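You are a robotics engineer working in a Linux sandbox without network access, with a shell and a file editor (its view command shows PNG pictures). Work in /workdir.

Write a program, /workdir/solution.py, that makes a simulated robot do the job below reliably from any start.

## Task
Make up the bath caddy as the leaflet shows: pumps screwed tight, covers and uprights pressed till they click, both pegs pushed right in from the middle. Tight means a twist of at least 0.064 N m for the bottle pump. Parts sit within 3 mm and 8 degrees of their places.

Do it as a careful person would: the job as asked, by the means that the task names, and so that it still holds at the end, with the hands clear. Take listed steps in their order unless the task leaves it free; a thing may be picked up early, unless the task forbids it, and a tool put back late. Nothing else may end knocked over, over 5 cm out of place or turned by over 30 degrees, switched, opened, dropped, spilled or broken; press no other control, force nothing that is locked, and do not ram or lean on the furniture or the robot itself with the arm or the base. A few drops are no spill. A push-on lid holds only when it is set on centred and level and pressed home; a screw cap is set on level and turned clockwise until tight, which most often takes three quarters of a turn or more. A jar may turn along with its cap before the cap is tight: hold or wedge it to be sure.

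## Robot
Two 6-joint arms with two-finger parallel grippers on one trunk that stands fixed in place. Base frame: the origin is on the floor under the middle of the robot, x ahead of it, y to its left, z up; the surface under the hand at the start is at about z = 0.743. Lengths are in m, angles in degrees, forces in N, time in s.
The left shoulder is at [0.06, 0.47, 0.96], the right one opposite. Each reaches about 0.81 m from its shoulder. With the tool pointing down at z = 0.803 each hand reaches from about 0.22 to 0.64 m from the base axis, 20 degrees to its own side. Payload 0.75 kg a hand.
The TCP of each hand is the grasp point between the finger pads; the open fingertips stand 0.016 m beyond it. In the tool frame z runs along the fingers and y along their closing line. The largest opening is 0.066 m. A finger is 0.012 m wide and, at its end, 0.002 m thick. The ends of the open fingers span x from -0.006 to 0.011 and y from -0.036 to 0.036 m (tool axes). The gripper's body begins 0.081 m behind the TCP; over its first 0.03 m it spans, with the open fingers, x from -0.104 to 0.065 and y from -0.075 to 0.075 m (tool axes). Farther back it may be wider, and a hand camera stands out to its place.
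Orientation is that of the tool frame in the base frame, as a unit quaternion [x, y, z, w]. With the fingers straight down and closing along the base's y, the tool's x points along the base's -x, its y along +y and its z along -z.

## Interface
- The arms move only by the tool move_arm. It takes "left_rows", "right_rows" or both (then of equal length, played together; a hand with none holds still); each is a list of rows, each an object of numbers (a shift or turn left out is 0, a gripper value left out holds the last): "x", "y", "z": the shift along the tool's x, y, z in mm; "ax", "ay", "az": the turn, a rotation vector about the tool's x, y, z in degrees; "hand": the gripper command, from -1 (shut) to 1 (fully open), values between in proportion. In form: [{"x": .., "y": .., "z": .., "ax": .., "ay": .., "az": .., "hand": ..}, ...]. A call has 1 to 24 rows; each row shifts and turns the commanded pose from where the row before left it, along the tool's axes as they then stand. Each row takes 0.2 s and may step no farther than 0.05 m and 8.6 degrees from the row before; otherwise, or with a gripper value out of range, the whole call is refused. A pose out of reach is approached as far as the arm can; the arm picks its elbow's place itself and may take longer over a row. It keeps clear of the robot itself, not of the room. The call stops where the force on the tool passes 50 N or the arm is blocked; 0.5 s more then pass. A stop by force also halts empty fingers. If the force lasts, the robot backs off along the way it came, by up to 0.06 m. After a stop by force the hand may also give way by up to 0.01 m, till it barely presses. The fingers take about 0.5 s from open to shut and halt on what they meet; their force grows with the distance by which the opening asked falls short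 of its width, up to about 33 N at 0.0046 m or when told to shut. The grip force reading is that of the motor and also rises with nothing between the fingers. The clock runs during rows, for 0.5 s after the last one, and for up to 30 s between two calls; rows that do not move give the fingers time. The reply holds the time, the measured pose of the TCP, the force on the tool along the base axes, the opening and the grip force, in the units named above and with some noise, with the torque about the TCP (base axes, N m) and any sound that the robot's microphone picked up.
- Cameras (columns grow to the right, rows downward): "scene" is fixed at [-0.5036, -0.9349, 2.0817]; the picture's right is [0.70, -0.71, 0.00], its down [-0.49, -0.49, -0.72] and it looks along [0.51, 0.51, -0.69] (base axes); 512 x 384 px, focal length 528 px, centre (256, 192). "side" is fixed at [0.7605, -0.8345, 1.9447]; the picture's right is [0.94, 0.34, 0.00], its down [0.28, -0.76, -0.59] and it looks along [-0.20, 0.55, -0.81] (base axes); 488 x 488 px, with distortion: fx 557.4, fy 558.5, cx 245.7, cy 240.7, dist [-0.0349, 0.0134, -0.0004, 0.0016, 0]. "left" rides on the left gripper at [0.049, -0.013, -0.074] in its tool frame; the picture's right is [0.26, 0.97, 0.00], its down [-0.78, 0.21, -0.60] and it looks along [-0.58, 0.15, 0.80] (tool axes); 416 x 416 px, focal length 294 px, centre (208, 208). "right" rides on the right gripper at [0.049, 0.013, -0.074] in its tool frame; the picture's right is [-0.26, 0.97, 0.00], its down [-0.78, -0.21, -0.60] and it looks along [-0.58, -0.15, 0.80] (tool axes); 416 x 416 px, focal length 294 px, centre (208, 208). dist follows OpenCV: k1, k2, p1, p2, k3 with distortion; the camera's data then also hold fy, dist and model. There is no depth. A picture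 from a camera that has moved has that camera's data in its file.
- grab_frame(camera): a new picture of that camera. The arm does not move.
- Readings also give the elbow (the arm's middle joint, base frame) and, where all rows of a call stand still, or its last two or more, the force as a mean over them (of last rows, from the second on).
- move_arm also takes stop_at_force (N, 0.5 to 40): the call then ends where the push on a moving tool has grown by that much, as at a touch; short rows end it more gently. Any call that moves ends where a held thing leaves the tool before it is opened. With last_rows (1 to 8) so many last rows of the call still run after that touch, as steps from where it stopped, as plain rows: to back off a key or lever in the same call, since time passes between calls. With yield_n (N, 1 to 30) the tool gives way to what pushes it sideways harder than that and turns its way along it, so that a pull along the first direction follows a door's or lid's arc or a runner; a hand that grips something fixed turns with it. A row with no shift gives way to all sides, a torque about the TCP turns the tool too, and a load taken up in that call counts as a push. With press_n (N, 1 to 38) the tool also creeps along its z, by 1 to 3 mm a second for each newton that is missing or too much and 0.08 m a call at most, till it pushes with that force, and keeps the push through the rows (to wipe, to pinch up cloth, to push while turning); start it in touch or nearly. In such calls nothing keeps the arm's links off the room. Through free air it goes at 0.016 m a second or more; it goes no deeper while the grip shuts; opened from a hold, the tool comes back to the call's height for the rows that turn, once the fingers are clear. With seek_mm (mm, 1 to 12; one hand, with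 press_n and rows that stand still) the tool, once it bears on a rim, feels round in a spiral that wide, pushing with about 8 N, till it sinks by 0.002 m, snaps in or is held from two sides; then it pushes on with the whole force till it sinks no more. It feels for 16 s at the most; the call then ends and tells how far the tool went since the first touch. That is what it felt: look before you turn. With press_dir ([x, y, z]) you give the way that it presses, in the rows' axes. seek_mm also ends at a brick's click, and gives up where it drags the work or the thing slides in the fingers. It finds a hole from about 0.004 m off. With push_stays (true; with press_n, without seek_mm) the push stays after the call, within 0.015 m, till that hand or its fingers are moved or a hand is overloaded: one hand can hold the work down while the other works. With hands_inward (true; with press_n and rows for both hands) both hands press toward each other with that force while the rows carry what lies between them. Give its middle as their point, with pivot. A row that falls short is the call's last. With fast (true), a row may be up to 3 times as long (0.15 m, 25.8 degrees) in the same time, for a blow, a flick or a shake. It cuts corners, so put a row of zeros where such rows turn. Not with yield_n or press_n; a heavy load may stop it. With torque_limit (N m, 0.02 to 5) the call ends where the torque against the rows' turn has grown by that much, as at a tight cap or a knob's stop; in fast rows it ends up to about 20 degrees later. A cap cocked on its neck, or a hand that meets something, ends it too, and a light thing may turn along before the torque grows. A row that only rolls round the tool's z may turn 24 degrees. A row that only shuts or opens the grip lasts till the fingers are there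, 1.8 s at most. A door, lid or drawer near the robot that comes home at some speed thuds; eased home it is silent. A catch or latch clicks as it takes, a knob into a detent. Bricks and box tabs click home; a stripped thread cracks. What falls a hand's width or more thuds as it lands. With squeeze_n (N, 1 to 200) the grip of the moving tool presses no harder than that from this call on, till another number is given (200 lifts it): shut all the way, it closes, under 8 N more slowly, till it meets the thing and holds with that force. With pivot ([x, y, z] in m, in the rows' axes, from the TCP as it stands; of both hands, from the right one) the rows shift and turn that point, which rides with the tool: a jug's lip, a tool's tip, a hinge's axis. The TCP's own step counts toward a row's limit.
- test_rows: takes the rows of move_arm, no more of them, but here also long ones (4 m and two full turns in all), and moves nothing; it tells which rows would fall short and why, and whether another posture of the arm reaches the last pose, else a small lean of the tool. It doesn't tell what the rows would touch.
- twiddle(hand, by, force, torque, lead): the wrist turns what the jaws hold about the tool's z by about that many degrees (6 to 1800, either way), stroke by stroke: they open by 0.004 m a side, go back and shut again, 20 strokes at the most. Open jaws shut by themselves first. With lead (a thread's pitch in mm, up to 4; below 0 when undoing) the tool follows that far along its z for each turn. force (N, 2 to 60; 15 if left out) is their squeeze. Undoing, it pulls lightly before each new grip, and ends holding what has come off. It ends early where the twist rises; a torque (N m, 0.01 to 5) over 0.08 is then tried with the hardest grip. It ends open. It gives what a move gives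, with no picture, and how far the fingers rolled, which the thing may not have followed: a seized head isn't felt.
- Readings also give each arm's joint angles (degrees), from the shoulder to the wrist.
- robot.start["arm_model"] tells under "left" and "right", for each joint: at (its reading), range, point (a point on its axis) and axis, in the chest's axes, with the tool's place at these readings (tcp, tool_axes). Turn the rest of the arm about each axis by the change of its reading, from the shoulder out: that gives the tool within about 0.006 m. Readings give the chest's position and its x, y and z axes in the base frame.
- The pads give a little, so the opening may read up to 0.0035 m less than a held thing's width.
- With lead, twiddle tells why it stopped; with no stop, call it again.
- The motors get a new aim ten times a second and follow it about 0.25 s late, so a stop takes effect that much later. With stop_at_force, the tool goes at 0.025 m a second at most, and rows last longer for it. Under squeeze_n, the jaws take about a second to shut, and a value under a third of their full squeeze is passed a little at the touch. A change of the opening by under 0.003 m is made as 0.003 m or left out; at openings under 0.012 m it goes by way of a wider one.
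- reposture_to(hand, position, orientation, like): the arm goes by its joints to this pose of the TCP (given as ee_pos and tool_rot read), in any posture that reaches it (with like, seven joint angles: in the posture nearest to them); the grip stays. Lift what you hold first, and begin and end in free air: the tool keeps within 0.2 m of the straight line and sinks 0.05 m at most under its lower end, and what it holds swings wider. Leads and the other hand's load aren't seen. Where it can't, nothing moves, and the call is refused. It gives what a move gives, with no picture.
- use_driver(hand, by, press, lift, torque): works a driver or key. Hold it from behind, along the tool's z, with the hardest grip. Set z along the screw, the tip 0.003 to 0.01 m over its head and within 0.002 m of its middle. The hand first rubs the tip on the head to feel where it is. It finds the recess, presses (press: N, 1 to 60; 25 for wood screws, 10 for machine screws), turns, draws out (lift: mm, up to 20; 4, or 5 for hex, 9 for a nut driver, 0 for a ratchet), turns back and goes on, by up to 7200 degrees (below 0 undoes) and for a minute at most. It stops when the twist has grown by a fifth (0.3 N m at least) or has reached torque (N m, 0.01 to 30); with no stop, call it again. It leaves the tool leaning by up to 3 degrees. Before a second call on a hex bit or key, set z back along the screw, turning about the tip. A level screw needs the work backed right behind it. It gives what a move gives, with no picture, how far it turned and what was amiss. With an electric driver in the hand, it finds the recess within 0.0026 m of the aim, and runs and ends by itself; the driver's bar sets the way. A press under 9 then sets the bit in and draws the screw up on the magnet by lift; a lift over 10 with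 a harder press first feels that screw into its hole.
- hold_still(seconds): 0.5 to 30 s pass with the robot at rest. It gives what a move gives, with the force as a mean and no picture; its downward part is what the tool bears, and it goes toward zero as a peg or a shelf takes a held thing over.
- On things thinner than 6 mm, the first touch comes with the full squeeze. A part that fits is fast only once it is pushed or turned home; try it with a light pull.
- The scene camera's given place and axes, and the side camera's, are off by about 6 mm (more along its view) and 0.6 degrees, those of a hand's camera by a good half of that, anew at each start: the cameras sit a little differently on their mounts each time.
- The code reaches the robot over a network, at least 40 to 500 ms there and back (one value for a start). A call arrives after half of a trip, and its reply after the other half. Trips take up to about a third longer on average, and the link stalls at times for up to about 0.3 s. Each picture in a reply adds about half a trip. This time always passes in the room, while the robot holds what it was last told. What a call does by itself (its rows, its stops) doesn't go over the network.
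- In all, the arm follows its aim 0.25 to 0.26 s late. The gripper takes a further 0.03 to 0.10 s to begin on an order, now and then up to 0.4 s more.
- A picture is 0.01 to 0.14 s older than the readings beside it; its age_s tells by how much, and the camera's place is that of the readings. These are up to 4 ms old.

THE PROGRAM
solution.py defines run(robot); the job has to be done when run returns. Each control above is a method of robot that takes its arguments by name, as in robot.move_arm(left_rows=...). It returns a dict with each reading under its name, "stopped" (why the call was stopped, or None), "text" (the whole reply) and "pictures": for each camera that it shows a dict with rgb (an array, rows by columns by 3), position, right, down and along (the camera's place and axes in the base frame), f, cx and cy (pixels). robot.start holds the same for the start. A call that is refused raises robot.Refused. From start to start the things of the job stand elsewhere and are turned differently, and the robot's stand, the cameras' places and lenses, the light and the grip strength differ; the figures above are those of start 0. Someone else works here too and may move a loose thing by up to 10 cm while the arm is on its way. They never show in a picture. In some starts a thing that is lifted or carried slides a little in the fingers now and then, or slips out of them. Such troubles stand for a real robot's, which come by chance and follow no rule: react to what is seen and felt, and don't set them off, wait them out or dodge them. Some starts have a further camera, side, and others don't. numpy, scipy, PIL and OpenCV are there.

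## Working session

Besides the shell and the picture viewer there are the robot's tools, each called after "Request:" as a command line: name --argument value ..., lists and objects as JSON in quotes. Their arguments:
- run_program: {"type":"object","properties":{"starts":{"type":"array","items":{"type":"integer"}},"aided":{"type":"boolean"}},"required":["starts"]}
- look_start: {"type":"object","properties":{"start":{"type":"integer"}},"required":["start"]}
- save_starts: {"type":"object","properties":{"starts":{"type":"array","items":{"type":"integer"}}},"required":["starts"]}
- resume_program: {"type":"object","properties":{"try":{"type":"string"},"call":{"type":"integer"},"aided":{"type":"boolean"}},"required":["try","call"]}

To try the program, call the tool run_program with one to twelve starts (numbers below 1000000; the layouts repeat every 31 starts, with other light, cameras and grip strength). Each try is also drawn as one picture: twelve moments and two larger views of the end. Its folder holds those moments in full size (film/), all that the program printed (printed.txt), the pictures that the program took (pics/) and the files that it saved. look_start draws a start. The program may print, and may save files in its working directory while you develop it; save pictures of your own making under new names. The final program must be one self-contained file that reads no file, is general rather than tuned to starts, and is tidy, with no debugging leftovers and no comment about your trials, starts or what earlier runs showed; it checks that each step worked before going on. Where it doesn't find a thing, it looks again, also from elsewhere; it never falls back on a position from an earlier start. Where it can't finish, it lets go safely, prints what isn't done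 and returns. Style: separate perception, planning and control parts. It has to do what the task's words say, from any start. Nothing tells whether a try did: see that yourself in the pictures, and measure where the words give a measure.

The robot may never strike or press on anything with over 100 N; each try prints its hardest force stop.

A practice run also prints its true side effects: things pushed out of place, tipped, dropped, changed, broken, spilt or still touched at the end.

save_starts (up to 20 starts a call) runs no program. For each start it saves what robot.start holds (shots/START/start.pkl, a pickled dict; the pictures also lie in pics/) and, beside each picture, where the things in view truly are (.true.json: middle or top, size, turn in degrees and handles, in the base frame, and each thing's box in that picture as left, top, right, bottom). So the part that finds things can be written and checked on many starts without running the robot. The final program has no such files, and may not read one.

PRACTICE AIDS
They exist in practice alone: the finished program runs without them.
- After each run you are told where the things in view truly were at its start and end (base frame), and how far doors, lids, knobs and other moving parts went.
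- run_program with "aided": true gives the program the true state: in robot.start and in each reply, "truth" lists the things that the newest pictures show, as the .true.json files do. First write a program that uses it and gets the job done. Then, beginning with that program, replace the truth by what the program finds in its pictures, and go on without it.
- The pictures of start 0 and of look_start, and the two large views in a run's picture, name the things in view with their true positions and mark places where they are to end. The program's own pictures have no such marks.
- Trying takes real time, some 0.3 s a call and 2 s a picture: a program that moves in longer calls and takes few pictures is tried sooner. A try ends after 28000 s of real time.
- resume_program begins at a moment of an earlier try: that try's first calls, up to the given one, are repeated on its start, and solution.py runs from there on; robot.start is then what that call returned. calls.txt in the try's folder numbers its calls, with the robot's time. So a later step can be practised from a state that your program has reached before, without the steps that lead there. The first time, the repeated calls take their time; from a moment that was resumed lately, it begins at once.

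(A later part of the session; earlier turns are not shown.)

```bash
cd /workdir && cat src/44_detect* src/48_world* src/50_paths*
```

```text
# ======================================================================================================
# Perception: finding things
# ======================================================================================================

WORK_AREA = np.array([[0.18, -0.72], [0.92, 0.72]])
CELL = 2.5 * MM
LEVELS = np.array([5, 12, 21, 33, 46, 58, 74, 92])


class ColourGrid:
    """For cells on levels over the table, how many views show each colour there."""

    def __init__(self, views, table, known, area=WORK_AREA):
        self.views, self.table, self.corner = views, table, area[0]
        self.screens = [carry(thing.pose, corners) for thing in known for corners in thing.shape.solids]
        self.size = tuple(int(n) for n in (area[1] - area[0]) / CELL)
        self._counts = {}

    def counts(self, height):
        if height not in self._counts:
            counts = np.zeros((len(LABELS), self.size[0] * self.size[1]), np.uint8)
            for view in self.views:
                flat = flatten(view, view.labels, self.corner, self.size, CELL, self.table + height, cv2.INTER_NEAREST)
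                self._blank_hidden(flat, view.eye, self.table + height)
                cells = np.flatnonzero(flat)
                counts[flat.flat[cells], cells] += 1
            self._counts[height] = counts.reshape(len(LABELS), *self.size[::-1])
        return self._counts[height]

    def _blank_hidden(self, flat, eye, z):
        for corners in self.screens:
            if corners[:, 2].max() > z:
                stretch = (eye[2] - z) / np.maximum(eye[2] - np.maximum(corners[:, 2:], z), 0.04)
                shadow = (eye[:2] + (corners[:, :2] - eye[:2]) * stretch - self.corner) / CELL
                cv2.fillConvexPoly(flat, cv2.convexHull(shadow.round().astype(np.int32)), 0)

    def share(self, colours, height):
        counts = self.counts(height)
        matching = counts[[LABELS.index(colour) for colour in colours]].sum(0, dtype=np.float32)
        return matching / (counts.sum(0, dtype=np.float32) + 0.7)

    def filled(self, colours, height):
        """How likely each cell lies inside something of these colours: no view sees the mat through it."""
        return self.share(colours, height) * np.clip(1 - 2.5 * self.share(["mat"], height), 0, 1)


def find_mat(grid):
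    """The mat, as a tall block that has everything on the table inside it."""
    mask = cv2.morphologyEx(np.uint8(grid.share(["mat"], 0.0) > 0.6), cv2.MORPH_OPEN, np.ones((7, 7)))
    patches, _ = ndimage.label(cv2.dilate(mask, np.ones((9, 9))))
    patches *= mask
    sizes = np.bincount(patches.ravel())
    cells = np.argwhere((sizes[patches] > sizes[1:].max() / 4) & (patches > 0))[:, ::-1]
    centre, size, yaw = cv2.minAreaRect(np.float32(cells * CELL + grid.corner))
    return solid("mat", block(*np.array(size) / MM, 2000), shift(*centre, grid.table) @ turn("z", yaw))


def resting_pose(kind, rest, scale):
    """The pose of a thing that rests with its middle over the origin."""
    corners = carry(rest.attitude, kind.shape.corners)
    return shift(*-corners.mean(0)[:2], rest.lift * MM * scale - corners[:, 2].min()) @ rest.attitude


@functools.cache
def stencil(kind, rest, scale):
    """Points inside and just around a resting thing on a few levels, with weights that sum to zero."""
    to_thing = inverse(resting_pose(kind, rest, scale))
    rng = np.random.default_rng(0)
    corners = carry(inverse(to_thing), kind.shape.corners)
    spots = rng.uniform(corners.min(0)[:2] - 0.012, corners.max(0)[:2] + 0.012, (4000, 2))
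    heights = [h * MM * scale for h in LEVELS if h > rest.hidden and h * MM * scale < corners[:, 2].max()]
    gaps = np.array([kind.shape.distance(carry(to_thing, np.c_[spots, np.full(len(spots), h)])) for h in heights])
    beside = np.minimum.accumulate(gaps[::-1])[::-1]
    used = np.unique(np.linspace(0, len(heights) - 1, 3).round().astype(int))
    rows = []
    for sign, zone in ((1, gaps[used] < 0), (-1, (beside[used] > 0.002) & (beside[used] < 0.01))):
        level, spot = rng.permutation(np.argwhere(zone))[:90].T
        rows.append(np.c_[spots[spot], level, np.full(len(spot), sign / len(spot))])
    return [heights[i] for i in used], np.vstack(rows)


def propose(world, grid, kind, rest, floor, taken, count):
    """The likeliest places of a thing that rests in a given way, by its colours in the grid."""
    heights, points = stencil(kind, rest, world.scale)
    filled = np.array([grid.filled(kind.colours, floor + height) for height in heights])
    for layer, height in zip(filled, heights):
        j, i = np.nonzero(layer > 0.1)
        cells = np.c_[np.c_[i, j] * CELL + grid.corner, np.full(len(i), grid.table + floor + height)]
        layer[j, i] *= (distance_to(taken, cells, 0.002) > 0.001) & (world.mat.distance(cells) < 0.0)
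    stride = 2 if kind.shape.radius > 0.08 else 1
    seeds = np.argwhere(cv2.blur(filled.max(0), (5, 5))[::stride, ::stride] > 0.25) * stride
    if not len(seeds):
        return []
    pad = int(np.linalg.norm(points[:, :2], axis=1).max() / CELL) + 2
    filled = np.pad(filled, ((0, 0), (pad, pad), (pad, pad)))
    strides = np.array(filled.strides) // filled.itemsize
    yaws = np.linspace(0, rest.period, max(1, round(rest.period * pad / 200)), endpoint=False)
    scores = np.zeros((len(yaws), len(seeds)), np.float32)
    for row, yaw in zip(scores, yaws):
        spots = (points[:, :2] @ turn("z", yaw)[:2, :2].T / CELL).round()
        offsets = np.c_[points[:, 2], spots[:, ::-1] + pad].astype(int) @ strides
        row[:] = filled.ravel()[(seeds @ strides[1:])[:, None] + offsets] @ points[:, 3].astype(np.float32)
    proposals = []
    while len(proposals) < count and scores.max() > 0.12:
        y, s = np.unravel_index(scores.argmax(), scores.shape)
        place = shift(*seeds[s, ::-1] * CELL + grid.corner, grid.table + floor) @ turn("z", yaws[y])
        proposals.append((scores[y, s], Thing(kind, place @ resting_pose(kind, rest, world.scale), rest)))
        alike = np.abs(wrap(yaws - yaws[y], rest.period or 360)) < 20
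        apart = np.linalg.norm(seeds - seeds[s], axis=1) * CELL
        scores[np.ix_(alike, apart < max(0.012, 0.15 * pad * CELL))] = 0
        scores[:, apart < 0.06] *= 0.88
    return proposals


def racked(world, kind):
    """The things of a kind that the racks' slots could hold."""
    return [Thing(kind, rack.pose @ shift(x * MM * world.scale) @ resting_pose(kind, rest, world.scale), rest)
            for rack in world.things for name, x in SLOTS.get(rack.kind.name, ()) if name == kind.name
            for rest in kind.rests if rest.hidden]


def distance_to(things, points, limit):
    """Each point's distance from the nearest of the things, or the limit if that is less."""
    flat = points.reshape(-1, 3)
    gaps = np.full(len(flat), float(limit))
    for thing in things:
        corners = thing.corners
        near = np.arange(len(flat))
        for axis in (2, 1, 0):
            values = flat[near, axis]
            near = near[(values > corners[:, axis].min() - limit) & (values < corners[:, axis].max() + limit)]
        if len(near):
            gaps[near] = np.minimum(gaps[near], thing.distance(flat[near]))
    return gaps.reshape(points.shape[:-1])


def colour_support(thing, views, others):
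    """The shares of a thing's pictured body that show its own colours, and that show the mat."""
    core = carry(thing.pose, thing.shape.core)
    labels = np.concatenate([sample(view.labels, view.project(core), cv2.INTER_NEAREST)
                             * unhidden(core, view.eye, others) for view in views])
    shares = np.bincount(labels, minlength=len(LABELS)) / max(np.count_nonzero(labels), 1)
    return sum(shares[LABELS.index(colour)] for colour in thing.kind.colours), shares[LABELS.index("mat")]


def confirm(thing, views, others):
    """Fit a thing to the views, and score from 0 to 1 how well they bear it out."""
    views = best_views(thing, views, 7)
    thing.score = 0.0
    if not views:
        return 0.0
    spread = leeway() if thing.rest.firm else leeway(10, 1, 4)
    before, edges = 0.25, fit_things([thing], views, others, spread, (7, 4, 2))
    while edges > before + 0.03:
        before, edges = edges, fit_things([thing], views, others, spread, (4, 3, 2))
    own, mat = colour_support(thing, views, others)
    thing.score = edges * min(1.0, 0.3 + own / 0.6) * max(0.0, 1 - mat)
    return thing.score


def better_way_round(thing, views, others):
    """The thing, or the same turned end for end if the views bear that out better."""
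    turned = Thing(thing.kind, about(thing.middle, turn("z", 180)) @ thing.pose, thing.rest)
    return turned if thing.rest.period == 360 and confirm(turned, views, others) > thing.score else thing


def overlaps(thing, others):
    return np.mean(distance_to(others, carry(thing.pose, thing.shape.core), 0.0) < -MM) > 0.3


def detect(world, grid, kind, count, others, floors=(0.0,)):
    """Up to count things of a kind in the grid's views, the surest first, apart from the others."""
    proposals = [proposal for floor in floors for rest in kind.rests
                 for proposal in propose(world, grid, kind, rest, floor, others, 20 + 5 * count)]
    proposals = racked(world, kind) + [thing for _, thing in sorted(proposals, key=lambda pair: -pair[0])]
    rivals = [other for other in others if "rack" not in other.kind.name and other is not world.base]
    tried, found = [], []
    while proposals and len(tried) < 25 + 15 * count and sum(thing.score > 0.6 for thing in found) < count:
        for thing in proposals[:4 + 5 * count]:
            confirm(thing, grid.views, others)
            tried.append(thing)
        del proposals[:4 + 5 * count]
        found = []
        for thing in sorted(tried, key=lambda thing: -thing.score):
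            if thing.score > 0.3 and len(found) < count and not overlaps(thing, rivals + found):
                found.append(thing)
    world.runner_up = max([t.score for t in tried if not overlaps(t, found)], default=0) #DEV
    return [better_way_round(thing, grid.views, others) for thing in found]
# ======================================================================================================
# Perception: what is known of the scene
# ======================================================================================================

class World:
    """The table, the things on it, the kit's size and the arms' errors."""

    def __init__(self, start):
        self.calibration = {
            hand: Calibration(hand, inverse(read_tool(hand, start)) @ read_camera(start["pictures"][hand]))
            for hand in HANDS}
        self.table, self.scale = 0.743, 1.0
        self.base = self.mat = None
        self.things, self.mat_colours = [], {}
        self.failures = Counter()       # by kind, hand and grasp
        self.rng = np.random.default_rng(0)

    @property
    def fixtures(self):
        return [thing for thing in self.things if not thing.kind.pinches]

    @property
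    def caddy(self):
        return [self.base] + [thing for thing in self.things if thing.seat is not None]

    @property
    def loose(self):
        return self.others(*self.fixtures, *self.caddy)

    def named(self, name):
        return [thing for thing in self.things if thing.kind.name == name]

    def others(self, *things):
        return [thing for thing in self.things if thing not in things]

    def lacking(self, kind):
        return COUNT.get(kind.name, 1) - len(self.named(kind.name))

    def rescale(self, rise, factor):
        self.table += rise
        self.scale *= factor
        for kind in KINDS.values():
            kind.shape.resize(factor)
        for thing in self.things:
            thing.pose = shift(z=rise) @ thing.pose

    def ground(self, pitch):
        """Points all over the table, as far as it is known."""
        points = np.array([(x, y, self.table) for x in np.arange(0.24, 0.86, pitch) for y in np.arange(-0.66, 0.67, pitch)])
        return points[self.mat.distance(points) < 0] if self.mat else points

    def take_stock(self, views):
        """Calibrate the arms on the views of the whole table, and find everything in them."""
        refine_calibration(self, views)
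        for hand in HANDS:
            self.mat_colours[hand] = mat_colour([view for view in views if view.hand == hand], self.table)
        for view in views:
            view.label(self.mat_colours[view.hand])
        self.mat = find_mat(ColourGrid(views, self.table, self.things))
        self.find_lacking(views)
        refine_calibration(self, views)
        for thing in self.things:
            confirm(thing, views, self.others(thing))

    def find_lacking(self, views, area=WORK_AREA):
        """Look in the views for whatever belongs to the kit and has no known place."""
        grid = ColourGrid(views, self.table, self.things, area)
        for kind in filter(self.lacking, KINDS.values()):
            self.things += detect(self, grid, kind, self.lacking(kind), self.things)
            if kind.name in ("handle", "upright"):
                grid = ColourGrid(views, self.table, self.things, area)
# ======================================================================================================
# Planning: clearance, routes and viewpoints
# ======================================================================================================

FULL_OPENING = 0.066
FINGER = skin(finger_solids(0.0)[1::2], 8)
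GRIPPER_BODY = skin([block((-30, 27), 160, (-103, -67)), block((33, 73), 70, (-103, -61)),
                     block((-109, -30), 52, (-135, -80)), block(70, 80, (-225, -103))], 22)
TRUNK = solid("trunk", block((-200, 130), 500, (0, 2000)))
AMPLE = 0.02


def gripper_points(opening):
    finger = FINGER + [0, opening / 2, 0]
    return np.vstack([finger, finger * [1, -1, 1], GRIPPER_BODY])


def clearance(world, hand, postures, points, obstacles):
    """For each posture, how far the forearm and points that ride with the tool stay from the obstacles.

    The table's height is known so well that a millimetre over it counts for five.
    """
    frames = link_frames(hand, postures)
    points = carry(frames[-1], points)
    gaps = np.minimum(distance_to(obstacles, points, AMPLE), 5 * (points[..., 2] - world.table)).min(-1)
    forearm = np.linspace(frames[2][..., :3, 3], frames[3][..., :3, 3], 8, axis=-2)
    return np.minimum(gaps, np.minimum(distance_to(obstacles, forearm, 0.07), forearm[..., 2] - world.table).min(-1) - 0.05)


def raised(hand, q, points, height, fold):
    """The posture with the elbow folded further and the shoulder lifted till the points clear the height."""
    q = q + np.array([0, -0.5, 1, 0, 0, 0]) * np.clip(150 - q[2], 0, fold)
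    while q[1] > -60 and carry(forward(hand, q), points)[:, 2].min() < height:
        q = q - [0, 2, 0, 0, 0, 0]
    return q


def rounded(hand, corners):
    """Evenly spaced postures through the corners, with the bends smoothed."""
    postures, marks = measure_path(hand, np.array(corners), 15, 5)
    postures = respace(postures, marks, np.linspace(0, marks[-1], int(marks[-1]) + 3))
    for _ in range(3):
        postures[1:-1] = (postures[:-2] + postures[1:-1] + postures[2:]) / 3
    return postures


def shortfall(world, hand, path, points, obstacles):
    """By how much a path comes nearer to the obstacles than it need, given how near its ends are."""
    gaps = clearance(world, hand, path, points, obstacles)
    ramp = np.arange(len(path)) * 0.003 - 0.003
    return np.max(np.minimum(np.minimum(gaps[0] + ramp, gaps[-1] + ramp[::-1]), 0.9 * AMPLE) - gaps)


def plan_route(world, hand, start, goal, points, obstacles):
    """Postures from start to goal, as low as they can pass clear of the obstacles."""
    routes = []
    for height, fold in ((0, 0), (0.10, 0), (0.15, 0), (0.22, 0), (0.15, 25), (0.22, 25), (0.28, 0), (0.15, 50),
                         (0.22, 50), (0.28, 30), (0.34, 50), (0.28, 75)):
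        ends = [raised(hand, q, points, world.table + height, fold) for q in (start, goal)]
        path = rounded(hand, [start, *ends, goal])
        routes.append((shortfall(world, hand, path, points, obstacles), path))
        if routes[-1][0] <= 0:
            break
    lack, path = min(routes, key=lambda route: route[0])
    if lack > AMPLE:
        raise Trouble(f"the {hand} arm has no clear way")
    return path


def lookouts(world, hand, targets, distances, points, obstacles):
    """A few hundred clear postures whose cameras aim at the targets from the given range of distances."""
    rng, count = world.rng, 6000
    cameras = (shift(*targets[rng.integers(len(targets), size=count)].T) @ turn("z", rng.uniform(0, 360, count))
               @ turn("y", rng.uniform(25, 90, count)) @ shift(-rng.uniform(*distances, count)) @ turn("y", 90)
               @ turn("z", rng.uniform(0, 360, count)) @ turn("x", -14))
    postures = posture(hand, cameras @ inverse(world.calibration[hand].mount))
    plain = (np.abs(postures[:, 0] + 25 * SIDE[hand]) < 55) & (postures[:, 1] > -35) & (np.abs(postures[:, 3]) < 100)
    postures = postures[plain & (joint_margin(postures) > 6)][:900]
    return postures[clearance(world, hand, postures, points[::2], obstacles) > 0.9 * AMPLE][:400]


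def sight_lines(world, hand, postures, targets):
    """For each posture and target, the line to the camera, and whether it shows between the open fingers."""
    cameras = forward(hand, postures) @ world.calibration[hand].mount
    local = carry(inverse(cameras), targets)
    across, down = np.abs(local[..., 0]) / np.abs(local[..., 2]), local[..., 1] / np.abs(local[..., 2])
    seen = (local[..., 2] > 0) & (across < 0.66) & (np.abs(down) < 0.66) & ((down < -0.3) | (across < 0.25))
    return cameras[:, None, :3, 3] - targets, seen


def plan_views(world, hand, postures, targets, count, start, variety=0.0):
    """Some of the postures, in a short tour, that show all the targets from several sides.

    With variety, postures unlike those already chosen are preferred; without it, those near the start.
    """
    lines, seen = sight_lines(world, hand, postures, targets)
    for row, line in zip(seen, lines):
        row[row] = unhidden(targets[row], targets[0] + line[0], world.fixtures)
    gains = seen / np.linalg.norm(lines, axis=-1)
    appeal = np.ones(len(postures)) if variety else 1 / (400 + np.linalg.norm(postures - start, axis=1))
    chosen = []
    for _ in range(min(count, len(postures))):
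        best = np.argmax(gains.sum(1) * appeal)
        chosen.append(postures[best])
        gains *= np.where(seen[best], np.clip(angle_between(lines, lines[best]) / 60, 0.15, 0.6), 1)
        appeal *= np.clip(np.linalg.norm((postures - postures[best]) / [60, 60, 60, 60, 60, 120], axis=1), 0, 1) ** variety
    return short_tour(start, chosen)


def short_tour(start, postures):
    def length(tour):
        return np.linalg.norm(np.diff([start, *tour], axis=0) * [2, 2, 1.5, 1, 1, 1], axis=1).sum()

    tour = sorted(postures, key=lambda q: q[5])
    for i, j in list(itertools.combinations(range(len(tour) + 1), 2)) * 4:
        tour = min(tour, tour[:i] + tour[i:j][::-1] + tour[j:], key=length)
    return tour
```

```bash
cd /workdir && cat src/54_grasps* src/60_arm* src/70_hands*
```

```text
# ======================================================================================================
# Planning: grasps, and moves by way of the table
# ======================================================================================================

PAD = np.array([3.5, 0, 8]) * MM        # the spot between the pads where a thing is held
FINGERTIP = 16.6 * MM
CLOSING = {"x": turn("z", 90), "y": np.eye(4), "z": turn("x", 90)}


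@dataclass(eq=False)
class Hold:
    """A way for a hand to meet a thing at some pose."""
    hand: str
    grasp: int              # holds with the same hand and grasp have the thing the same way in the fingers
    tool: np.ndarray
    posture: np.ndarray
    above: np.ndarray       # the posture from which the tool comes straight down
    width: float
    cost: float
    opening: float = None   # how wide the fingers can open there, once that has been worked out


def leaning(frame, leans):
    """Tool poses that close along the frame's y, come down its z or lean from it, and face either way."""
    return np.array([frame @ turn("y", lean) @ TOOL_DOWN @ turn("z", flip) for lean in leans for flip in (0, 180)])


@functools.cache
def grasps(kind, scale):
    """The tool's poses on a thing, with the width held and a cost for each."""
    rows = []
    for pinch, shallow in itertools.product(kind.pinches, (0, 1)):
        frame = shift(*np.array(pinch.point) * MM * scale) @ CLOSING[pinch.axis]
        tools = leaning(frame, range(0, 360 if kind.period == 360 else 181, 15)) @ shift(*-PAD - shallow * 4 * MM * UP)
        rows += [(tool, pinch.width * MM * scale, pinch.cost + 0.6 * shallow) for tool in tools
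                 if kind.shape.distance(carry(tool, GRIPPER_BODY)).min() > 0]
    return tuple(np.array(column) for column in zip(*rows))


def alike(kind, pose):
    """The poses in which a thing fills the same space in the same way."""
    return pose @ turn("z", np.arange(0, 360, kind.period or 15))


def reachable(tools, names, widths, costs, rise):
    """The holds at those of the tool poses that an arm can come down on from rise higher."""
    costs = costs + 0.5 * (angle_between(tools[:, :3, 2], -UP) / 45) ** 2 + 4 * np.abs(tools[:, 2, 1])
    found = []
    for hand in HANDS:
        low, _, high = postures = posture(hand, shift(z=[[0], [rise / 2], [rise]]) @ tools)
        margin, sweep = joint_margin(postures).min(0), np.abs(high - low).max(1)
        total = costs + np.clip(1 - margin / 10, 0, 1) + sweep / 100 + np.abs(low[:, 3]) / 400
        found += [Hold(hand, names[i], tools[i], low[i], high[i], widths[i], total[i])
                  for i in np.flatnonzero((margin > 1) & (sweep < 55))]
    return found


def holds(world, kind, pose, rise):
    """All the ways in which the hands reach a thing at a pose, whatever may be in the way."""
    tools, widths, costs = grasps(kind, world.scale)
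    poses = alike(kind, pose)
    slopes = np.einsum("pk,gkj->pgj", poses[:, 2, :3], tools[:, :3, :3])
    p, g = np.nonzero((np.abs(slopes[..., 1]) < 0.6) & (slopes[..., 2] < 0.05))
    return reachable(poses[p] @ tools[g], g, widths[g], costs[g], rise)


def vet(world, hold, obstacles, spares=(24, 15, 9, 5)):
    """Choose how wide the fingers open at a hold, and add to its cost what the lack of room is worth."""
    room, hold.opening = -np.inf, hold.width
    for spare in spares:
        opening = min(hold.width + spare * MM, FULL_OPENING)
        if spare / 2 + 1 > room:
            gap = clearance(world, hold.hand, hold.posture, gripper_points(opening), obstacles + [TRUNK]) / MM
            room, hold.opening = max((room, hold.opening), (min(gap, spare / 2 + 1), opening))
    hold.cost += (max(8 - room, 0) / 4) ** 2 if room > 0.3 else np.inf


def best_pair(takes, leaves):
    """The cheapest way to take a thing and leave it with the same grasp: its cost and the two holds."""
    cheapest = {(hold.hand, hold.grasp): hold for hold in sorted(takes, key=lambda hold: -hold.cost)}
    pairs = ((cheapest.get((leave.hand, leave.grasp)), leave) for leave in leaves)
    return min(((take.cost + leave.cost, take, leave) for take, leave in pairs if take),
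               key=lambda pair: pair[0], default=(np.inf, None, None))


@dataclass
class Move:
    """The first leg of the cheapest way to bring a thing somewhere."""
    thing: Thing
    take: Hold
    leave: Hold
    cost: float
    final: bool

    @property
    def destination(self):
        return self.leave.tool @ inverse(self.take.tool) @ self.thing.pose


def best_chain(world, thing, chains, bound=np.inf):
    """The best of some chains of stations, each with a cost of its own; holds are vetted only when they lead."""
    queue = sorted((cost, i) for i, (cost, _) in enumerate(chains))
    while queue and queue[0][0] < bound:
        estimate, i = heapq.heappop(queue)
        own_cost, stations = chains[i]
        legs = [best_pair(*pair) for pair in zip(stations, stations[1:])]
        cost = own_cost + sum(leg[0] for leg in legs)
        if cost <= estimate:
            unvetted = [hold for leg in legs for hold in leg[1:] if hold.opening is None]
            if not unvetted:
                return Move(thing, *legs[0][1:], cost, len(legs) == 1)
            for hold in set(unvetted):
                vet(world, hold, world.others(thing))
        heapq.heappush(queue, (cost, i))
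    return None


def free_poses(world, thing, rests, count, reserved=()):
    """Random poses on the mat, within easy reach, that leave a thing well clear of all else."""
    rng, tries = world.rng, 20 * count
    attitudes = np.array([resting_pose(thing.kind, rest, world.scale) for rest in rests])
    spots = np.c_[rng.uniform(0.26, 0.7, tries), rng.uniform(-0.6, 0.6, tries), np.full(tries, world.table)]
    poses = shift(*spots.T) @ turn("z", rng.uniform(0, 360, tries)) @ attitudes[rng.integers(len(rests), size=tries)]
    poses = poses[np.minimum(*(np.linalg.norm((spots - shoulder(hand))[:, :2], axis=1) for hand in HANDS)) < 0.69]
    points = carry(poses, thing.shape.skin[::len(thing.shape.skin) // 50])
    gaps = np.minimum(distance_to([*world.others(thing), *reserved], points, 0.04), -world.mat.distance(points)).min(1)
    return poses[gaps > 0.028][:count]


def table_rests(kind):
    """The ways in which a thing may safely be left on the table."""
    return [rest for rest in kind.rests if not rest.hidden][:1 if kind.name in ("pump", "upright") else 3]


def pick_rise(thing):
    """How far a thing is lifted straight up, to come out of any rack."""
    return 0.075 if thing.kind.name == "pump" and thing.pose[2, 2] > 0.7 else 0.05


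def vetted_holds(world, thing, pose, rise):
    found = sorted(holds(world, thing.kind, pose, rise), key=lambda hold: hold.cost)
    best = {}
    for hold in found:
        rival = best.get((hold.hand, hold.grasp))
        if rival is None or hold.cost < rival.cost:
            vet(world, hold, world.others(thing))
            best[hold.hand, hold.grasp] = min(rival or hold, hold, key=lambda hold: hold.cost)
    return [hold for hold in best.values() if hold.cost < np.inf]


def takes_of(world, thing):
    """The holds by which a thing can be picked up; those that have failed on it cost more."""
    takes = vetted_holds(world, thing, thing.pose, pick_rise(thing))
    for hold in takes:
        hold.cost += 0.7 * world.failures[thing.kind, hold.hand, hold.grasp]
    return takes


def plan_move(world, thing, takes, goal, rise):
    """A move of a thing to the goal, or to a spot on the table from which a new grasp gets it there."""
    leaves = vetted_holds(world, thing, goal, rise)
    direct = best_chain(world, thing, [(0, (takes, leaves))])
    least = 3 + min((hold.cost for hold in takes), default=np.inf) + min((hold.cost for hold in leaves), default=np.inf)
    bound = direct.cost if direct else np.inf
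    if least >= bound:
        return direct
    chains = [(3 + np.linalg.norm(pose[:3, 3] - thing.middle), (takes, holds(world, thing.kind, pose, 0.05), leaves))
              for pose in free_poses(world, thing, table_rests(thing.kind), 250)]
    return best_chain(world, thing, chains, bound) or direct


def plan_clearing(world, thing, reserved):
    """A move of a thing to a free spot nearby, away from the reserved things."""
    takes = takes_of(world, thing)
    rests = [thing.rest] if thing.rest in table_rests(thing.kind) else table_rests(thing.kind)
    chains = [(4 * np.linalg.norm(pose[:3, 3] - thing.middle), (takes, holds(world, thing.kind, pose, 0.05)))
              for pose in free_poses(world, thing, rests, 200, reserved)]
    return best_chain(world, thing, chains)


def best_hold(world, candidates, obstacles, spares):
    """The cheapest of some holds once they are vetted."""
    best = None
    for hold in sorted(candidates, key=lambda hold: hold.cost):
        if best is None or hold.cost < best.cost:
            vet(world, hold, obstacles, spares)
            best = min(best or hold, hold, key=lambda hold: hold.cost)
    if best is None or best.cost == np.inf:
        raise Trouble("neither hand gets there")
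    return best


def plain_holds(tools, width, rise, costs=0.0):
    return reachable(tools, np.zeros(len(tools)), np.full(len(tools), width), costs, rise)


def plan_set_down(world, hand, thing, in_hand, width):
    """A hold at which a hand can leave on the table what it has in its fingers."""
    spots = free_poses(world, thing, [rest for rest in thing.kind.rests if not rest.hidden], 150)
    tools = np.vstack([alike(thing.kind, pose) for pose in spots]) @ inverse(in_hand)
    candidates = plain_holds(tools, width, 0.05, 4 * np.linalg.norm(tools[:, :3, 3] - thing.middle, axis=1))
    return best_hold(world, [hold for hold in candidates if hold.hand == hand], world.others(thing), (20, 10))


def plan_press(world, thing):
    """A hold at which the fingertips stand on the middle of a thing's top."""
    top = thing.pose @ shift(z=thing.shape.corners[:, 2].max())
    tools = np.vstack([leaning(frame, range(-50, 51, 10)) for frame in alike(thing.kind, top)])
    lower_edge = PAD[0] - 5 * MM * np.clip(tools[:, 2, 0] / 0.15, -1, 1)
    width = 15 * MM if thing.kind.name == "cover" else 3 * MM
    return best_hold(world, plain_holds(tools @ shift(-lower_edge, 0, -FINGERTIP), width, 0.035), world.others(thing), (1,))


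def plan_squeeze(world, peg, seat):
    """A hold at which the fingers close on a peg's head and the far side of its tenon, over the peg's point."""
    back, front = carry(inverse(seat), peg.corners)[:, 0].min(), 11.6 * MM * world.scale
    frame = seat @ shift((back + front) / 2, 0, 10 * MM * world.scale) @ CLOSING["x"]
    tools = leaning(frame, range(-60, 61, 10)) @ shift(-PAD[0], 0, -FINGERTIP)
    tools = shift(z=5 * MM * np.abs(tools[:, 2, 0])) @ tools
    return best_hold(world, plain_holds(tools, front - back, 0.03), world.loose + world.fixtures, (16,))


def plan_stroke(world, pump):
    """A hold on a pump's collar from straight above, and how far the wrist can then turn clockwise."""
    hand = min(HANDS, key=lambda hand: np.linalg.norm(pump.middle - shoulder(hand)))
    tool = shift(*carry(pump.pose, [0, 0, 61 * MM * world.scale + FINGERTIP])) @ TOOL_DOWN
    tools = tool @ turn("z", np.arange(-160, 161, 10) - np.nan_to_num(posture(hand, tool)[5]))
    width, spare = 26 * MM * world.scale, 14
    clear = clearance(world, hand, posture(hand, tools), gripper_points(width + spare * MM),
                      world.loose + world.fixtures) > 0.004
    stretches, _ = ndimage.label(clear)
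    longest = np.flatnonzero(stretches == np.bincount(stretches, clear).argmax())
    hold = best_hold(world, [hold for hold in plain_holds(tools[longest[:1]], width, 0.05) if hold.hand == hand], [], (spare,))
    return hold, 10.0 * (len(longest) - 1)


def stations_for_base(world):
    """Places for the base from which a hand can screw on every pump, best first, with the loose things in the way."""
    base = world.base
    x, y, spin = (grid.ravel() for grid in np.meshgrid(np.arange(0.3, 0.53, 0.008), np.arange(-0.2, 0.201, 0.008),
                                                       np.arange(-120, 121, 5)))
    poses = np.vstack([[base.pose], shift(x, y, world.table) @ turn("z", heading(base.pose[:, 0]) + spin)])
    necks = carry(poses, np.array([(*pocket, 0) for pocket in BOTTLE_POCKETS.values()]) * MM * world.scale)
    reach = np.minimum(*(np.linalg.norm((necks - shoulder(hand))[..., :2], axis=-1) for hand in HANDS)).max(1)
    overhang = world.mat.distance(carry(poses, base.shape.corners)).max(1)
    costs = (np.r_[0, 1 + np.abs(spin) / 120] + 3 * np.linalg.norm(poses[:, :3, 3] - base.pose[:3, 3], axis=1)
             + 3 * poses[:, 0, 0] ** 2 + 6 * np.abs(poses[:, 1, 3]) + 12 * np.abs(poses[:, 0, 3] - 0.4)
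             + 80 * np.clip(reach - 0.56, 0, 1) + 40 * np.clip(overhang + 0.01, 0, 1))
    fit = (reach < 0.577) & (overhang < 0.012)
    poses, costs, others = poses[fit], costs[fit], world.others(base)
    half = base.shape.corners.max(0)[:2]
    gaps = np.array([(np.abs(carry(inverse(poses), carry(thing.pose, thing.shape.points[::3]))[..., :2]) - half)
                     .max(-1).min(-1) for thing in others])
    fixed = np.array([[thing in world.fixtures] for thing in others])
    costs += np.where(gaps < 0.008, np.where(fixed, np.inf, 2.5), np.clip(1 - gaps / 0.025, 0, 1)).sum(0)
    return [(poses[i], [thing for thing, gap in zip(others, gaps[:, i]) if gap < 0.008])
            for i in np.argsort(costs)[:300] if costs[i] < np.inf]
# ======================================================================================================
# Control: one arm
# ======================================================================================================

FRICTION = np.array([0.3, 0.6, 0.45, 0.22, 0.15, 0.3])      # degrees by which a moving joint trails its aim
STIFFNESS = np.radians([43, 265, 227, 78, 37, 10.4])        # N m for each degree that it is held back
REST = {"x": 0.0}


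def rows_along(hand, aims, pace):
    """Rows that lead through the postures at up to pace mm a row, easing in and out."""
    aims, marks = measure_path(hand, aims, pace, min(7.8, pace / 2))
    for count in itertools.count(1):
        speeds = np.minimum(np.arange(count, 0, -1) ** 1.5 / 7, np.minimum(np.arange(count) + 0.5, 1))
        if speeds.sum() >= marks[-1]:
            break
    aims = respace(aims, marks, np.r_[0, np.cumsum(speeds)] * marks[-1] / speeds.sum())
    return [dict(zip(("x", "y", "z", "ax", "ay", "az"), step.tolist())) for step in np.hstack(steps_between(hand, aims))]


class Arm:
    """Moves one tool to where it truly should be, allowing for the joints' give and friction."""

    def __init__(self, robot, hand, calibration):
        self.robot, self.hand, self.calibration = robot, hand, calibration
        self.bias = np.zeros(6)
        self.load = self.load_pose = None       # the thing in the fingers, and its pose in the tool's frame
        self.note(robot.start)
        self.anchor()

    @property
    def tool(self):
        return self.calibration.tool(self.motors)

    @property
    def posture(self):
        return self.motors + joint_step(self.hand, self.motors, forward(self.hand, self.motors), self.tool)

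    def note(self, reply):
        self.reply = reply
        self.motors, self.opening = read_joints(self.hand, reply), reply[f"{self.hand}_opening"]
        if self.load:
            self.load.pose = self.tool @ self.load_pose

    def outline(self):
        """Points all over the gripper and its load, in the tool's frame."""
        points = gripper_points(self.opening)
        return np.vstack([points, carry(self.load_pose, self.load.shape.skin)]) if self.load else points

    def aim_for(self, motors, way=0.0):
        """The command that brings the motors to these angles when they come the given way."""
        return motors - droop(self.hand, motors) + self.bias + FRICTION * np.clip(way / 0.05, -1, 1)

    def anchor(self):
        """Command the present pose outright, so that the command is known again."""
        self.aim = self.aim_for(self.motors)
        pose = forward(self.hand, self.aim)
        try:
            self.note(self.robot.reposture_to(hand=self.hand, position=pose[:3, 3].tolist(),
                                              orientation=Rotation.from_matrix(pose[:3, :3]).as_quat().tolist(),
                                              like=list(self.reply[f"{self.hand}_joint angles"])))
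        except self.robot.Refused as refusal:
            print(f"The {self.hand} arm keeps its command: {refusal}")

    def send(self, rows, **options):
        for first in range(0, len(rows), 24):
            self.note(self.robot.move_arm(**{f"{self.hand}_rows": rows[first:first + 24]}, **options))
            if self.reply["stopped"] or "out of reach" in self.reply["text"]:
                reason = self.reply["stopped"] or "out of reach"
                self.anchor()
                raise Trouble(f"the {self.hand} arm was stopped ({reason})")

    def command(self, aims, pace, rest=1):
        rows = rows_along(self.hand, np.vstack([self.aim, *aims]), pace)
        self.aim = aims[-1]
        self.send(rows + [REST] * rest)

    def follow(self, postures, pace=40.0, free=True):
        """Pass through the postures; in free air, learn from where the joints come to rest."""
        path = [self.motors] + [self.calibration.motors_for(q) for q in postures]
        self.command([self.aim_for(motors, motors - before) for before, motors in zip(path, path[1:])], pace)
        if free:
            self.learn(path[-1], np.abs(path[-1] - path[-2]) > 0.05)

    def learn(self, motors, driven):
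        self.bias = np.clip(self.bias + 0.25 * driven * np.clip(motors - self.motors, -0.4, 0.4), -1.2, 1.2)

    def line(self, start, goal):
        """Postures on the straight way between two poses."""
        gap = pose_gap(start, goal)
        count = 1 + int(max(np.linalg.norm(gap[:3]) / 0.008, np.linalg.norm(gap[3:]) / 0.05))
        postures = posture(self.hand, blend(start, goal, np.r_[0.15, 1:count + 1] / count))
        if joint_margin(postures[-1]) < -4:
            raise Trouble(f"the {self.hand} arm does not reach")
        return postures[joint_margin(postures) > -99]

    def glide(self, goal, pace=15.0, free=True):
        self.follow(self.line(self.tool, goal), pace, free)

    def settle(self, goal, points, tolerance, tries=3):
        """Nudge the joints until points that ride with the tool are, seen from above, where the goal has them."""
        motors = self.calibration.motors_for(self.line(goal, goal)[-1])
        for _ in range(tries):
            miss = (carry(self.tool, points) - carry(goal, points)) * [1, 1, 0.4]
            if np.linalg.norm(miss, axis=-1).max() < tolerance:
                break
            way = motors - self.motors
            driven = np.abs(way) > [0.03, 0.06, 0.05, 0.06, 0.06, 0.1]
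            self.command([self.aim_for(motors, way * driven * 9)], 5.0)
            self.learn(motors, driven)

    def jaws(self, opening, squeeze=200):
        """Open the fingers that wide, or with 0 shut them on a thing with the given squeeze."""
        order = float(np.clip(2 * opening / FULL_OPENING - 1, -1, 1))
        self.send([{"hand": order}] + [REST] * (3 if opening == 0 else 1), squeeze_n=squeeze)

    def look(self):
        picture = self.robot.grab_frame(camera=self.hand)["pictures"][self.hand]
        return View(picture, self.hand, self.motors, self.opening).locate(self.calibration)
# ======================================================================================================
# Control: both arms among the things
# ======================================================================================================

PARKED = {hand: posture(hand, shift(0.29, 0.49 * SIDE[hand], 1.07) @ TOOL_DOWN) for hand in HANDS}
UNEXPLORED = solid("unexplored", block((230, 1000), 1600, (0, 935)))
LEAFLET_ZONE = solid("leaflet zone", np.vstack([block((590, 1200), 800, (0, 740)), block((830, 1200), 800, (0, 1340))]))
GRIPPER_HULL = solid("gripper", block((-130, 95), 200, (-250, 40)))


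class Workplace:
    """The two arms and the world: moving about and looking."""

    def __init__(self, robot, world):
        self.world = world
        self.arms = {hand: Arm(robot, hand, world.calibration[hand]) for hand in HANDS}

    def obstacles(self, arm):
        world = self.world
        unknown = [UNEXPLORED] * (world.mat is None) + [LEAFLET_ZONE] * (not world.named("leaflet"))
        other = Thing(GRIPPER_HULL.kind, self.arms[OTHER[arm.hand]].tool)
        return world.others(arm.load) + unknown + [TRUNK, other]

    def travel(self, arm, goal):
        arm.follow(plan_route(self.world, arm.hand, arm.posture, goal, arm.outline(), self.obstacles(arm))[1:])

    def park(self, arm):
        if np.abs(arm.posture - PARKED[arm.hand]).max() > 5:
            self.travel(arm, PARKED[arm.hand])

    def take_turn(self, hand):
        """The arm of that hand, with the other one out of its way."""
        self.park(self.arms[OTHER[hand]])
        return self.arms[hand]

    def look(self, arm):
        view = arm.look()
        return view.label(self.world.mat_colours[arm.hand]) if self.world.mat_colours else view

    def look_round(self, arm, targets, count, distances, variety=0.0):
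        """Views of the targets from several places."""
        postures = lookouts(self.world, arm.hand, targets, distances, arm.outline(), self.obstacles(arm))
        views = []
        for q in plan_views(self.world, arm.hand, postures, targets, count, arm.posture, variety):
            self.travel(arm, q)
            views.append(self.look(arm))
        return views

    def look_over_half(self, hand, count):
        ground = self.world.ground(0.04) + 0.03 * UP
        return self.look_round(self.take_turn(hand), ground[ground[:, 1] * SIDE[hand] > 0], count, (0.24, 0.42), 0.1)

    def survey(self):
        """Look over the table, calibrate both arms on the base, and find the kit."""
        world = self.world
        views, close_ups = [], []
        for _ in range(3):
            for hand in HANDS:
                views += self.look_over_half(hand, 12)
                support, base = max((sight_base(view, world.table) for view in views), key=lambda pair: pair[0])
                corners = rim(0, 0, 0.2, 0.12, 0.028)
                targets = carry(base.pose if support > 0.5 else shift(0.48, 0, world.table), corners)
                close_ups += self.look_round(self.arms[hand], targets, 10, (0.26, 0.4), 1.0)
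            if calibrate_on_base(world, close_ups):
                self.views = views + close_ups #DEV
                return world.take_stock(views + close_ups)
        raise Trouble("the base is not to be seen")
```

```bash
cd /workdir && cat tools/mk.sh tools/rep.py; echo ------; cat exp/dev.py; echo ------; cat exp/state.py; echo -----; cat exp/fake.py; echo -----; cat exp/plan.py; echo ----; cat exp/t3.py; ls; ls runs | head -50
```

```text
#!/bin/bash
# usage: mk.sh files... -> solution.py
cd /workdir; python3 - "$@" <<'PY'
import sys
open('solution.py','w').write('\n\n'.join(open(f).read().strip('\n')+'\n' for f in sys.argv[1:]))
PY
python3 -m py_compile solution.py
def rep(f,*pairs):
    f='/workdir/'+f; s=open(f).read()
    for a,b in zip(pairs[::2],pairs[1::2]):
        assert s.count(a)==1,(f,s.count(a),a); s=s.replace(a,b)
    open(f,'w').write(s)
def between(f,a,b,new):
    f='/workdir/'+f; s=open(f).read(); i=s.index(a); j=s.index(b,i+1) if b else len(s); open(f,'w').write(s[:i]+new+s[j:])
------
import sys,pickle,glob,time,os
for f in sorted(glob.glob('/workdir/src/[0-4]*.py')): exec(compile(open(f).read(),f,'exec'))
np.set_printoptions(precision=2,suppress=True,linewidth=220)
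class World0:
    def __init__(s,mounts):
        s.calibration={h:Calibration(h,mounts[h]) for h in HANDS}; s.table=.743; s.scale=1.; s.things=[]
    def rescale(s,rise,f):
        s.table+=rise; s.scale*=f
        for k in KINDS.values():
            k.shape.resize(f)
        for t in s.things: t.pose=shift(z=rise)@t.pose
def load(run):
    D=pickle.load(open(f'/workdir/runs/{run}/log.pkl','rb')); w=World0({e['hand']:e['mount'] for e in D['log']}); views=[]
    for e in D['log']:
        h=e['hand']; v=View(dict(rgb=e['rgb'],f=294.,cx=208,cy=208),h,e['motors'][h],e['opening'][h]).locate(w.calibration[h]); v.tag=e['tag']; views.append(v)
    return D['truth'],w,[v for v in views if v.tag not in('grip','own')]
def ortho(views,z,x0=.2,x1=.92,y0=-.7,y1=.7,res=.0015):
    nx,ny=int((x1-x0)/res),int((y1-y0)/res); S=[];W=[]
    for v in views:
        m=flatten(v,v.room,(x0,y0),(nx,ny),res,z,cv2.INTER_NEAREST)>0
        S.append(np.where(m[...,None],flatten(v,v.image,(x0,y0),(nx,ny),res,z),255)); W.append(m)
    S=np.sort(np.array(S),0); c=np.sum(W,0); out=np.take_along_axis(S,np.broadcast_to((c//2)[None,...,None],(1,ny,nx,3)),0)[0]
    return out.transpose(1,0,2)[::-1,::-1].copy(),lambda X:np.c_[ny-1-(X[:,1]-y0)/res,nx-1-(X[:,0]-x0)/res]
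def draw(im,pr,things):
    for t in things:
        for c in t.shape.solids: cv2.polylines(im,[cv2.convexHull((pr(carry(t.pose,c))*16).astype('i4'))],True,(255,0,255),1,cv2.LINE_AA,4)
        if t.kind.name in('upright','cover'): cv2.circle(im,tuple(pr(carry(t.pose,[[0,0,t.shape.corners[:,2].max()]]))[0].astype(int).tolist()),3,(0,255,0),-1)
def sheet(ims,c,f='/workdir/tmp/m.png'):
    ims=list(ims); ims+=[ims[0]*0]*(-len(ims)%c); cv2.imwrite(f,np.vstack([np.hstack(ims[i:i+c]) for i in range(0,len(ims),c)])[...,::-1])
def virt(v,p,half,size,up=UP):
    e=v.eye; z=unit(p-e); x=unit(np.cross(z,up)); Rv=np.array([x,np.cross(z,x),z]); f=size/2/half*np.linalg.norm(p-e)
    Kv=np.array([[f,0,size/2],[0,f,size/2],[0,0,1]]); K=np.array([[294,0,207.5],[0,294,207.5],[0,0,1]])
    im=cv2.warpPerspective(v.image,K@v.to_camera[:3,:3]@Rv.T@np.linalg.inv(Kv),(size,size),flags=cv2.INTER_CUBIC|cv2.WARP_INVERSE_MAP)
    def pr(X): Y=(X-e)@Rv.T@Kv.T; return Y[...,:2]/Y[...,2:]
    return im,pr
def compare(w,truth):
    pairs=[(t,min((a for a in w.things if all(p in t['name'] for p in a.kind.name.split()) and ('cover' in t['name'])==(a.kind.name=='cover')),key=lambda a:np.linalg.norm(a.middle-t['centre']),default=None)) for t in truth]
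    ok=[(np.array(t['centre']),a.middle) for t,a in pairs if a and np.linalg.norm(a.middle-t['centre'])<.02]; A,B=map(np.array,zip(*ok))
    R=Rotation.align_vectors(A-A.mean(0),B-B.mean(0))[0]; s=''; E=[]
    for t,a in pairs:
        e=np.linalg.norm(R.apply(a.middle-B.mean(0))+A.mean(0)-t['centre'])*1000 if a else 999; E.append(e)
        dt=abs(angle_between(a.pose[:3,2],UP)-t['tilt']) if a else 0
        if e>2.5 or dt>4: s+=f" !{t['name']} {e:.0f}mm {dt:.0f}deg"
    return f'off {(B-A).mean(0)*1000} med {np.median(E):.1f}'+s
def restore(run,label=True):
    truth,w,views=load(run); W=pickle.load(open(f'/workdir/runs/{run}/world.pkl','rb'))
    w.scale=KINDS['base'].shape.corners[:,2].max()/.028; w.rescale(W['table']-w.table,W['scale']/w.scale)
    for h in HANDS: w.calibration[h].correct(W['errors'][h])
    w.things=[Thing(KINDS[n],p,KINDS[n].rests[r]) for n,p,r in W['things']]; w.base=w.things[0]
    w.mat=Thing(Kind('mat',Shape([W['mat'][1]/MM],pitch=500),(),180,()),W['mat'][0])
    for v in views: v.locate(w.calibration[v.hand])
    for h in HANDS:
        m=mat_colour([v for v in views if v.hand==h],w.table)
        for v in views:
            if v.hand==h and label: v.label(m)
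    return truth,w,views
PAL=np.uint8([(90,0,90),(0,110,110),(255,255,255),(0,0,0),(220,190,130),(110,60,20),(255,130,0),(255,0,0),(255,255,0),(0,200,0),(255,130,200),(0,0,255)])
exec(open('/workdir/exp/state.py').read())
------
import pickle
def world_to(w,path,**extra):
    pickle.dump(dict(errors={h:w.calibration[h].errors for h in HANDS},mounts={h:w.calibration[h].given_mount for h in HANDS},mat=(w.mat.pose,w.mat.shape.solids[0]),table=w.table,scale=w.scale,mat_colours=w.mat_colours,
        things=[(t.kind.name,t.pose,t.kind.rests.index(t.rest) if t.rest in t.kind.rests else -1,t.seat) for t in w.things],**extra),open(path,'wb'))
def world_from(path):
    W=pickle.load(open(path,'rb')); w=World(pickle.load(open('/workdir/shots/0/start.pkl','rb')))
    w.calibration={h:Calibration(h,W['mounts'][h]) for h in HANDS}
    w.scale=KINDS['base'].shape.corners[:,2].max()/.028; w.rescale(W['table']-w.table,W['scale']/w.scale)
    for h in HANDS: w.calibration[h].correct(W['errors'][h])
    w.things=[Thing(KINDS[n],p,KINDS[n].rests[r] if r>=0 else Rest(firm=False),0,*s) for n,p,r,*s in W['things']]; w.base=w.named('base')[0]
    w.mat=solid('mat',W['mat'][1]/MM,W['mat'][0]); w.mat_colours=W.get('mat_colours'); w.extra=W
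    return w
-----
# kinematic stand-in robot for dry runs of planning code
for f in sorted(glob.glob('/workdir/src/[5-8]*.py')): exec(compile(open(f).read(),f,'exec'))
class Fake:
    class Refused(Exception): pass
    def __init__(s):
        s.start=pickle.load(open('/workdir/shots/0/start.pkl','rb')); s.T={h:read_tool(h,s.start) for h in HANDS}; s.op={h:.066 for h in HANDS}; s.t=0
    def reply(s):
        r=dict(stopped=None,text='',time=s.t)
        for h in HANDS:
            q=posture(h,s.T[h]); q=q+droop(h,q); T=forward(h,q); r[h+'_ee_pos']=T[:3,3]; r[h+'_tool_rot']=Rotation.from_matrix(T[:3,:3]).as_quat(); r[h+'_joint angles']=np.insert(q*JOINT_SIGNS[h],2,0); r[h+'_opening']=s.op[h]
        return r
    def reposture_to(s,hand,position,orientation,like): s.T[hand]=pose_from(position,Rotation.from_quat(orientation)); return s.reply()
    def move_arm(s,**k):
        for h in HANDS:
            for r in k.get(h+'_rows',[]):
                x=np.array([r.get(n,0) for n in('x','y','z','ax','ay','az')]); assert np.linalg.norm(x[:3])<50 and np.linalg.norm(x[3:])<8.6,x
                s.T[h]=s.T[h]@screw(np.r_[x[:3]*MM,np.radians(x[3:])]); s.t+=.2
        s.t+=.8; return s.reply()
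    def grab_frame(s,camera): return s.start
-----
exec(open('/workdir/exp/dev.py').read()); exec(open('/workdir/exp/fake.py').read())
run=sys.argv[1]; w=world_from(f'/workdir/runs/{run}/world.pkl'); out=run[4:]+':'; t0=time.time()
if w.base.pose[:2,0]@[1,-1]<0: w.base.pose=w.base.pose@turn('z',180)
def tilt(h): return '%.0f'%angle_between(h.tool[:3,2],-UP)
def do(m):
    global out
    out+=f" {m.take.hand[0].upper()}{tilt(m.take)}>{tilt(m.leave)}({m.cost:.1f})"
    pts=np.vstack([gripper_points(m.take.width),carry(inverse(m.take.tool)@m.thing.pose,m.thing.shape.skin)])
    try: plan_route(w,m.take.hand,PARKED[m.take.hand],m.take.above,gripper_points(m.take.opening),w.things); plan_route(w,m.take.hand,m.take.above,m.leave.above,pts,w.others(m.thing))
    except Trouble: out+='NOROUTE'
    m.thing.pose=m.destination
for pose,bl in stations_for_base(w)[:1]:
    out+=f" base {w.base.pose[:2,3]} {heading(w.base.pose[:,0]):.0f} > {pose[:2,3]} {heading(pose[:,0]):.0f}"
    for t in bl:
        m=plan_clearing(w,t,[Thing(w.base.kind,pose)]); out+=' clear '+t.kind.name
        if m: do(m)
        else: out+=' FAIL'
    if not np.allclose(pose,w.base.pose):
        m=best_chain(w,w.base,[(0,(takes_of(w,w.base),holds(w,w.base.kind,pose,.05)))])
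        if m: do(m)
        else: out+=' BASEFAIL'; w.base.pose=pose
for step in LEAFLET:
    for p in step:
        out+=' '+p.part.split()[-1][:3]
        T=[(t,takes_of(w,t)) for t in w.loose if t.kind.name==p.part]
        if not T: out+=' LACK'; continue
        t,_=min(T,key=lambda a:min([h.cost for h in a[1]],default=99))
        for i in range(3):
            tk=takes_of(w,t); m=plan_move(w,t,tk,w.base.pose@p.landing(w.scale),(max(p.gates,default=10)+20)*MM)
            if not m: out+=' FAIL'+('' if tk else '-notake'); break
            do(m)
            if m.final: break
        t.seat=p.seat(w.scale); t.pose=w.base.pose@t.seat
        try:
            if p.part=='pump': h,s=plan_stroke(w,t); out+=f'/{h.hand[0]}'+(f'{s:.0f}' if s<320 else '')
            if p.part in('cover','upright'): h=plan_press(w,t); out+=f'/{h.hand[0]}{tilt(h)}'
            if p.part=='peg': h=plan_squeeze(w,t,t.pose); out+=f'/{h.hand[0]}{tilt(h)}'
        except Trouble: out+='/FAIL'
print(out,'t%.0f'%(time.time()-t0))
----
def push(a,T,forces):
    m=a.calibration.motors_for(posture(a.hand,T))
    for F in forces:
        tau=np.degrees(jacobian(a.hand,m))[:3].T@(-F*UP)
        a.command([a.aim_for(m,tau)+tau/STIFFNESS],4,rest=2); a.say(f'push {F}',T)
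    a.command([a.aim_for(a.motors)],8); a.say('relaxed',T)
def test(robot):
    w=cached('011_start0'); k=w.scale*MM; A={h:A0(robot,h,w.calibration[h]) for h in HANDS}
    for t,p in zip(w.things,pickle.load(open('/workdir/runs/013_start0/poses.pkl','rb'))): t.pose=p
    a=A['left']; t=find(w,'cover',3); assert t.pose[2,2]>.9; p=carry(t.pose,[0,0,36*k])
    H=pick(w,a,t,pinch('left',p,np.cross(UP,p-shoulder('left')),12),.04,10,.09)
    S=max((w.base.pose@shift(62*k,38*k,(6.3+65.7)*k)@turn('z',y) for y in range(0,360,10)),key=lambda S:np.nan_to_num(-abs(posture('left',S@inverse(H))[3]),nan=-999))
    insert(w,a,t,H,S,48*k,over=.002,zt=.2); a.pic('on'); release(w,a); a.over(park('left'),.9)
    S=w.base.pose@shift(62*k,38*k,(6.3+65.7)*k)
    a=A['right']; a.jaws(.016); p=carry(S,[0,0,50.4*k+.0086]); T=pinch('right',p,np.cross(UP,p-shoulder('right')),0)
    a.over(shift(z=.02)@T,w.table+.18); a.pic('before'); a.glide(T,4,free=False); a.say('touch',T)
    push(a,T,(4,8,12,16,20,25,30,35)); a.glide(shift(z=.03)@T); a.pic('after')
    pickle.dump([t.pose for t in w.things],open('poses.pkl','wb'))
__pycache__
exp
old
pics
runs
shots
solution.py
src
start0
tmp
tools
002_start1
004_start0
005_start0
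005_start1
006_start0
006_start14
006_start2
006_start24
006_start28
006_start30
008_start0
009_start0
010_start0
011_start0
011_start1
011_start10
011_start2
011_start3
011_start4
011_start5
011_start6
011_start7
011_start8
011_start9
012_start0
013_start0
014_start0
015_start0
016_start0
017_start0
018_start0
019_start0
```

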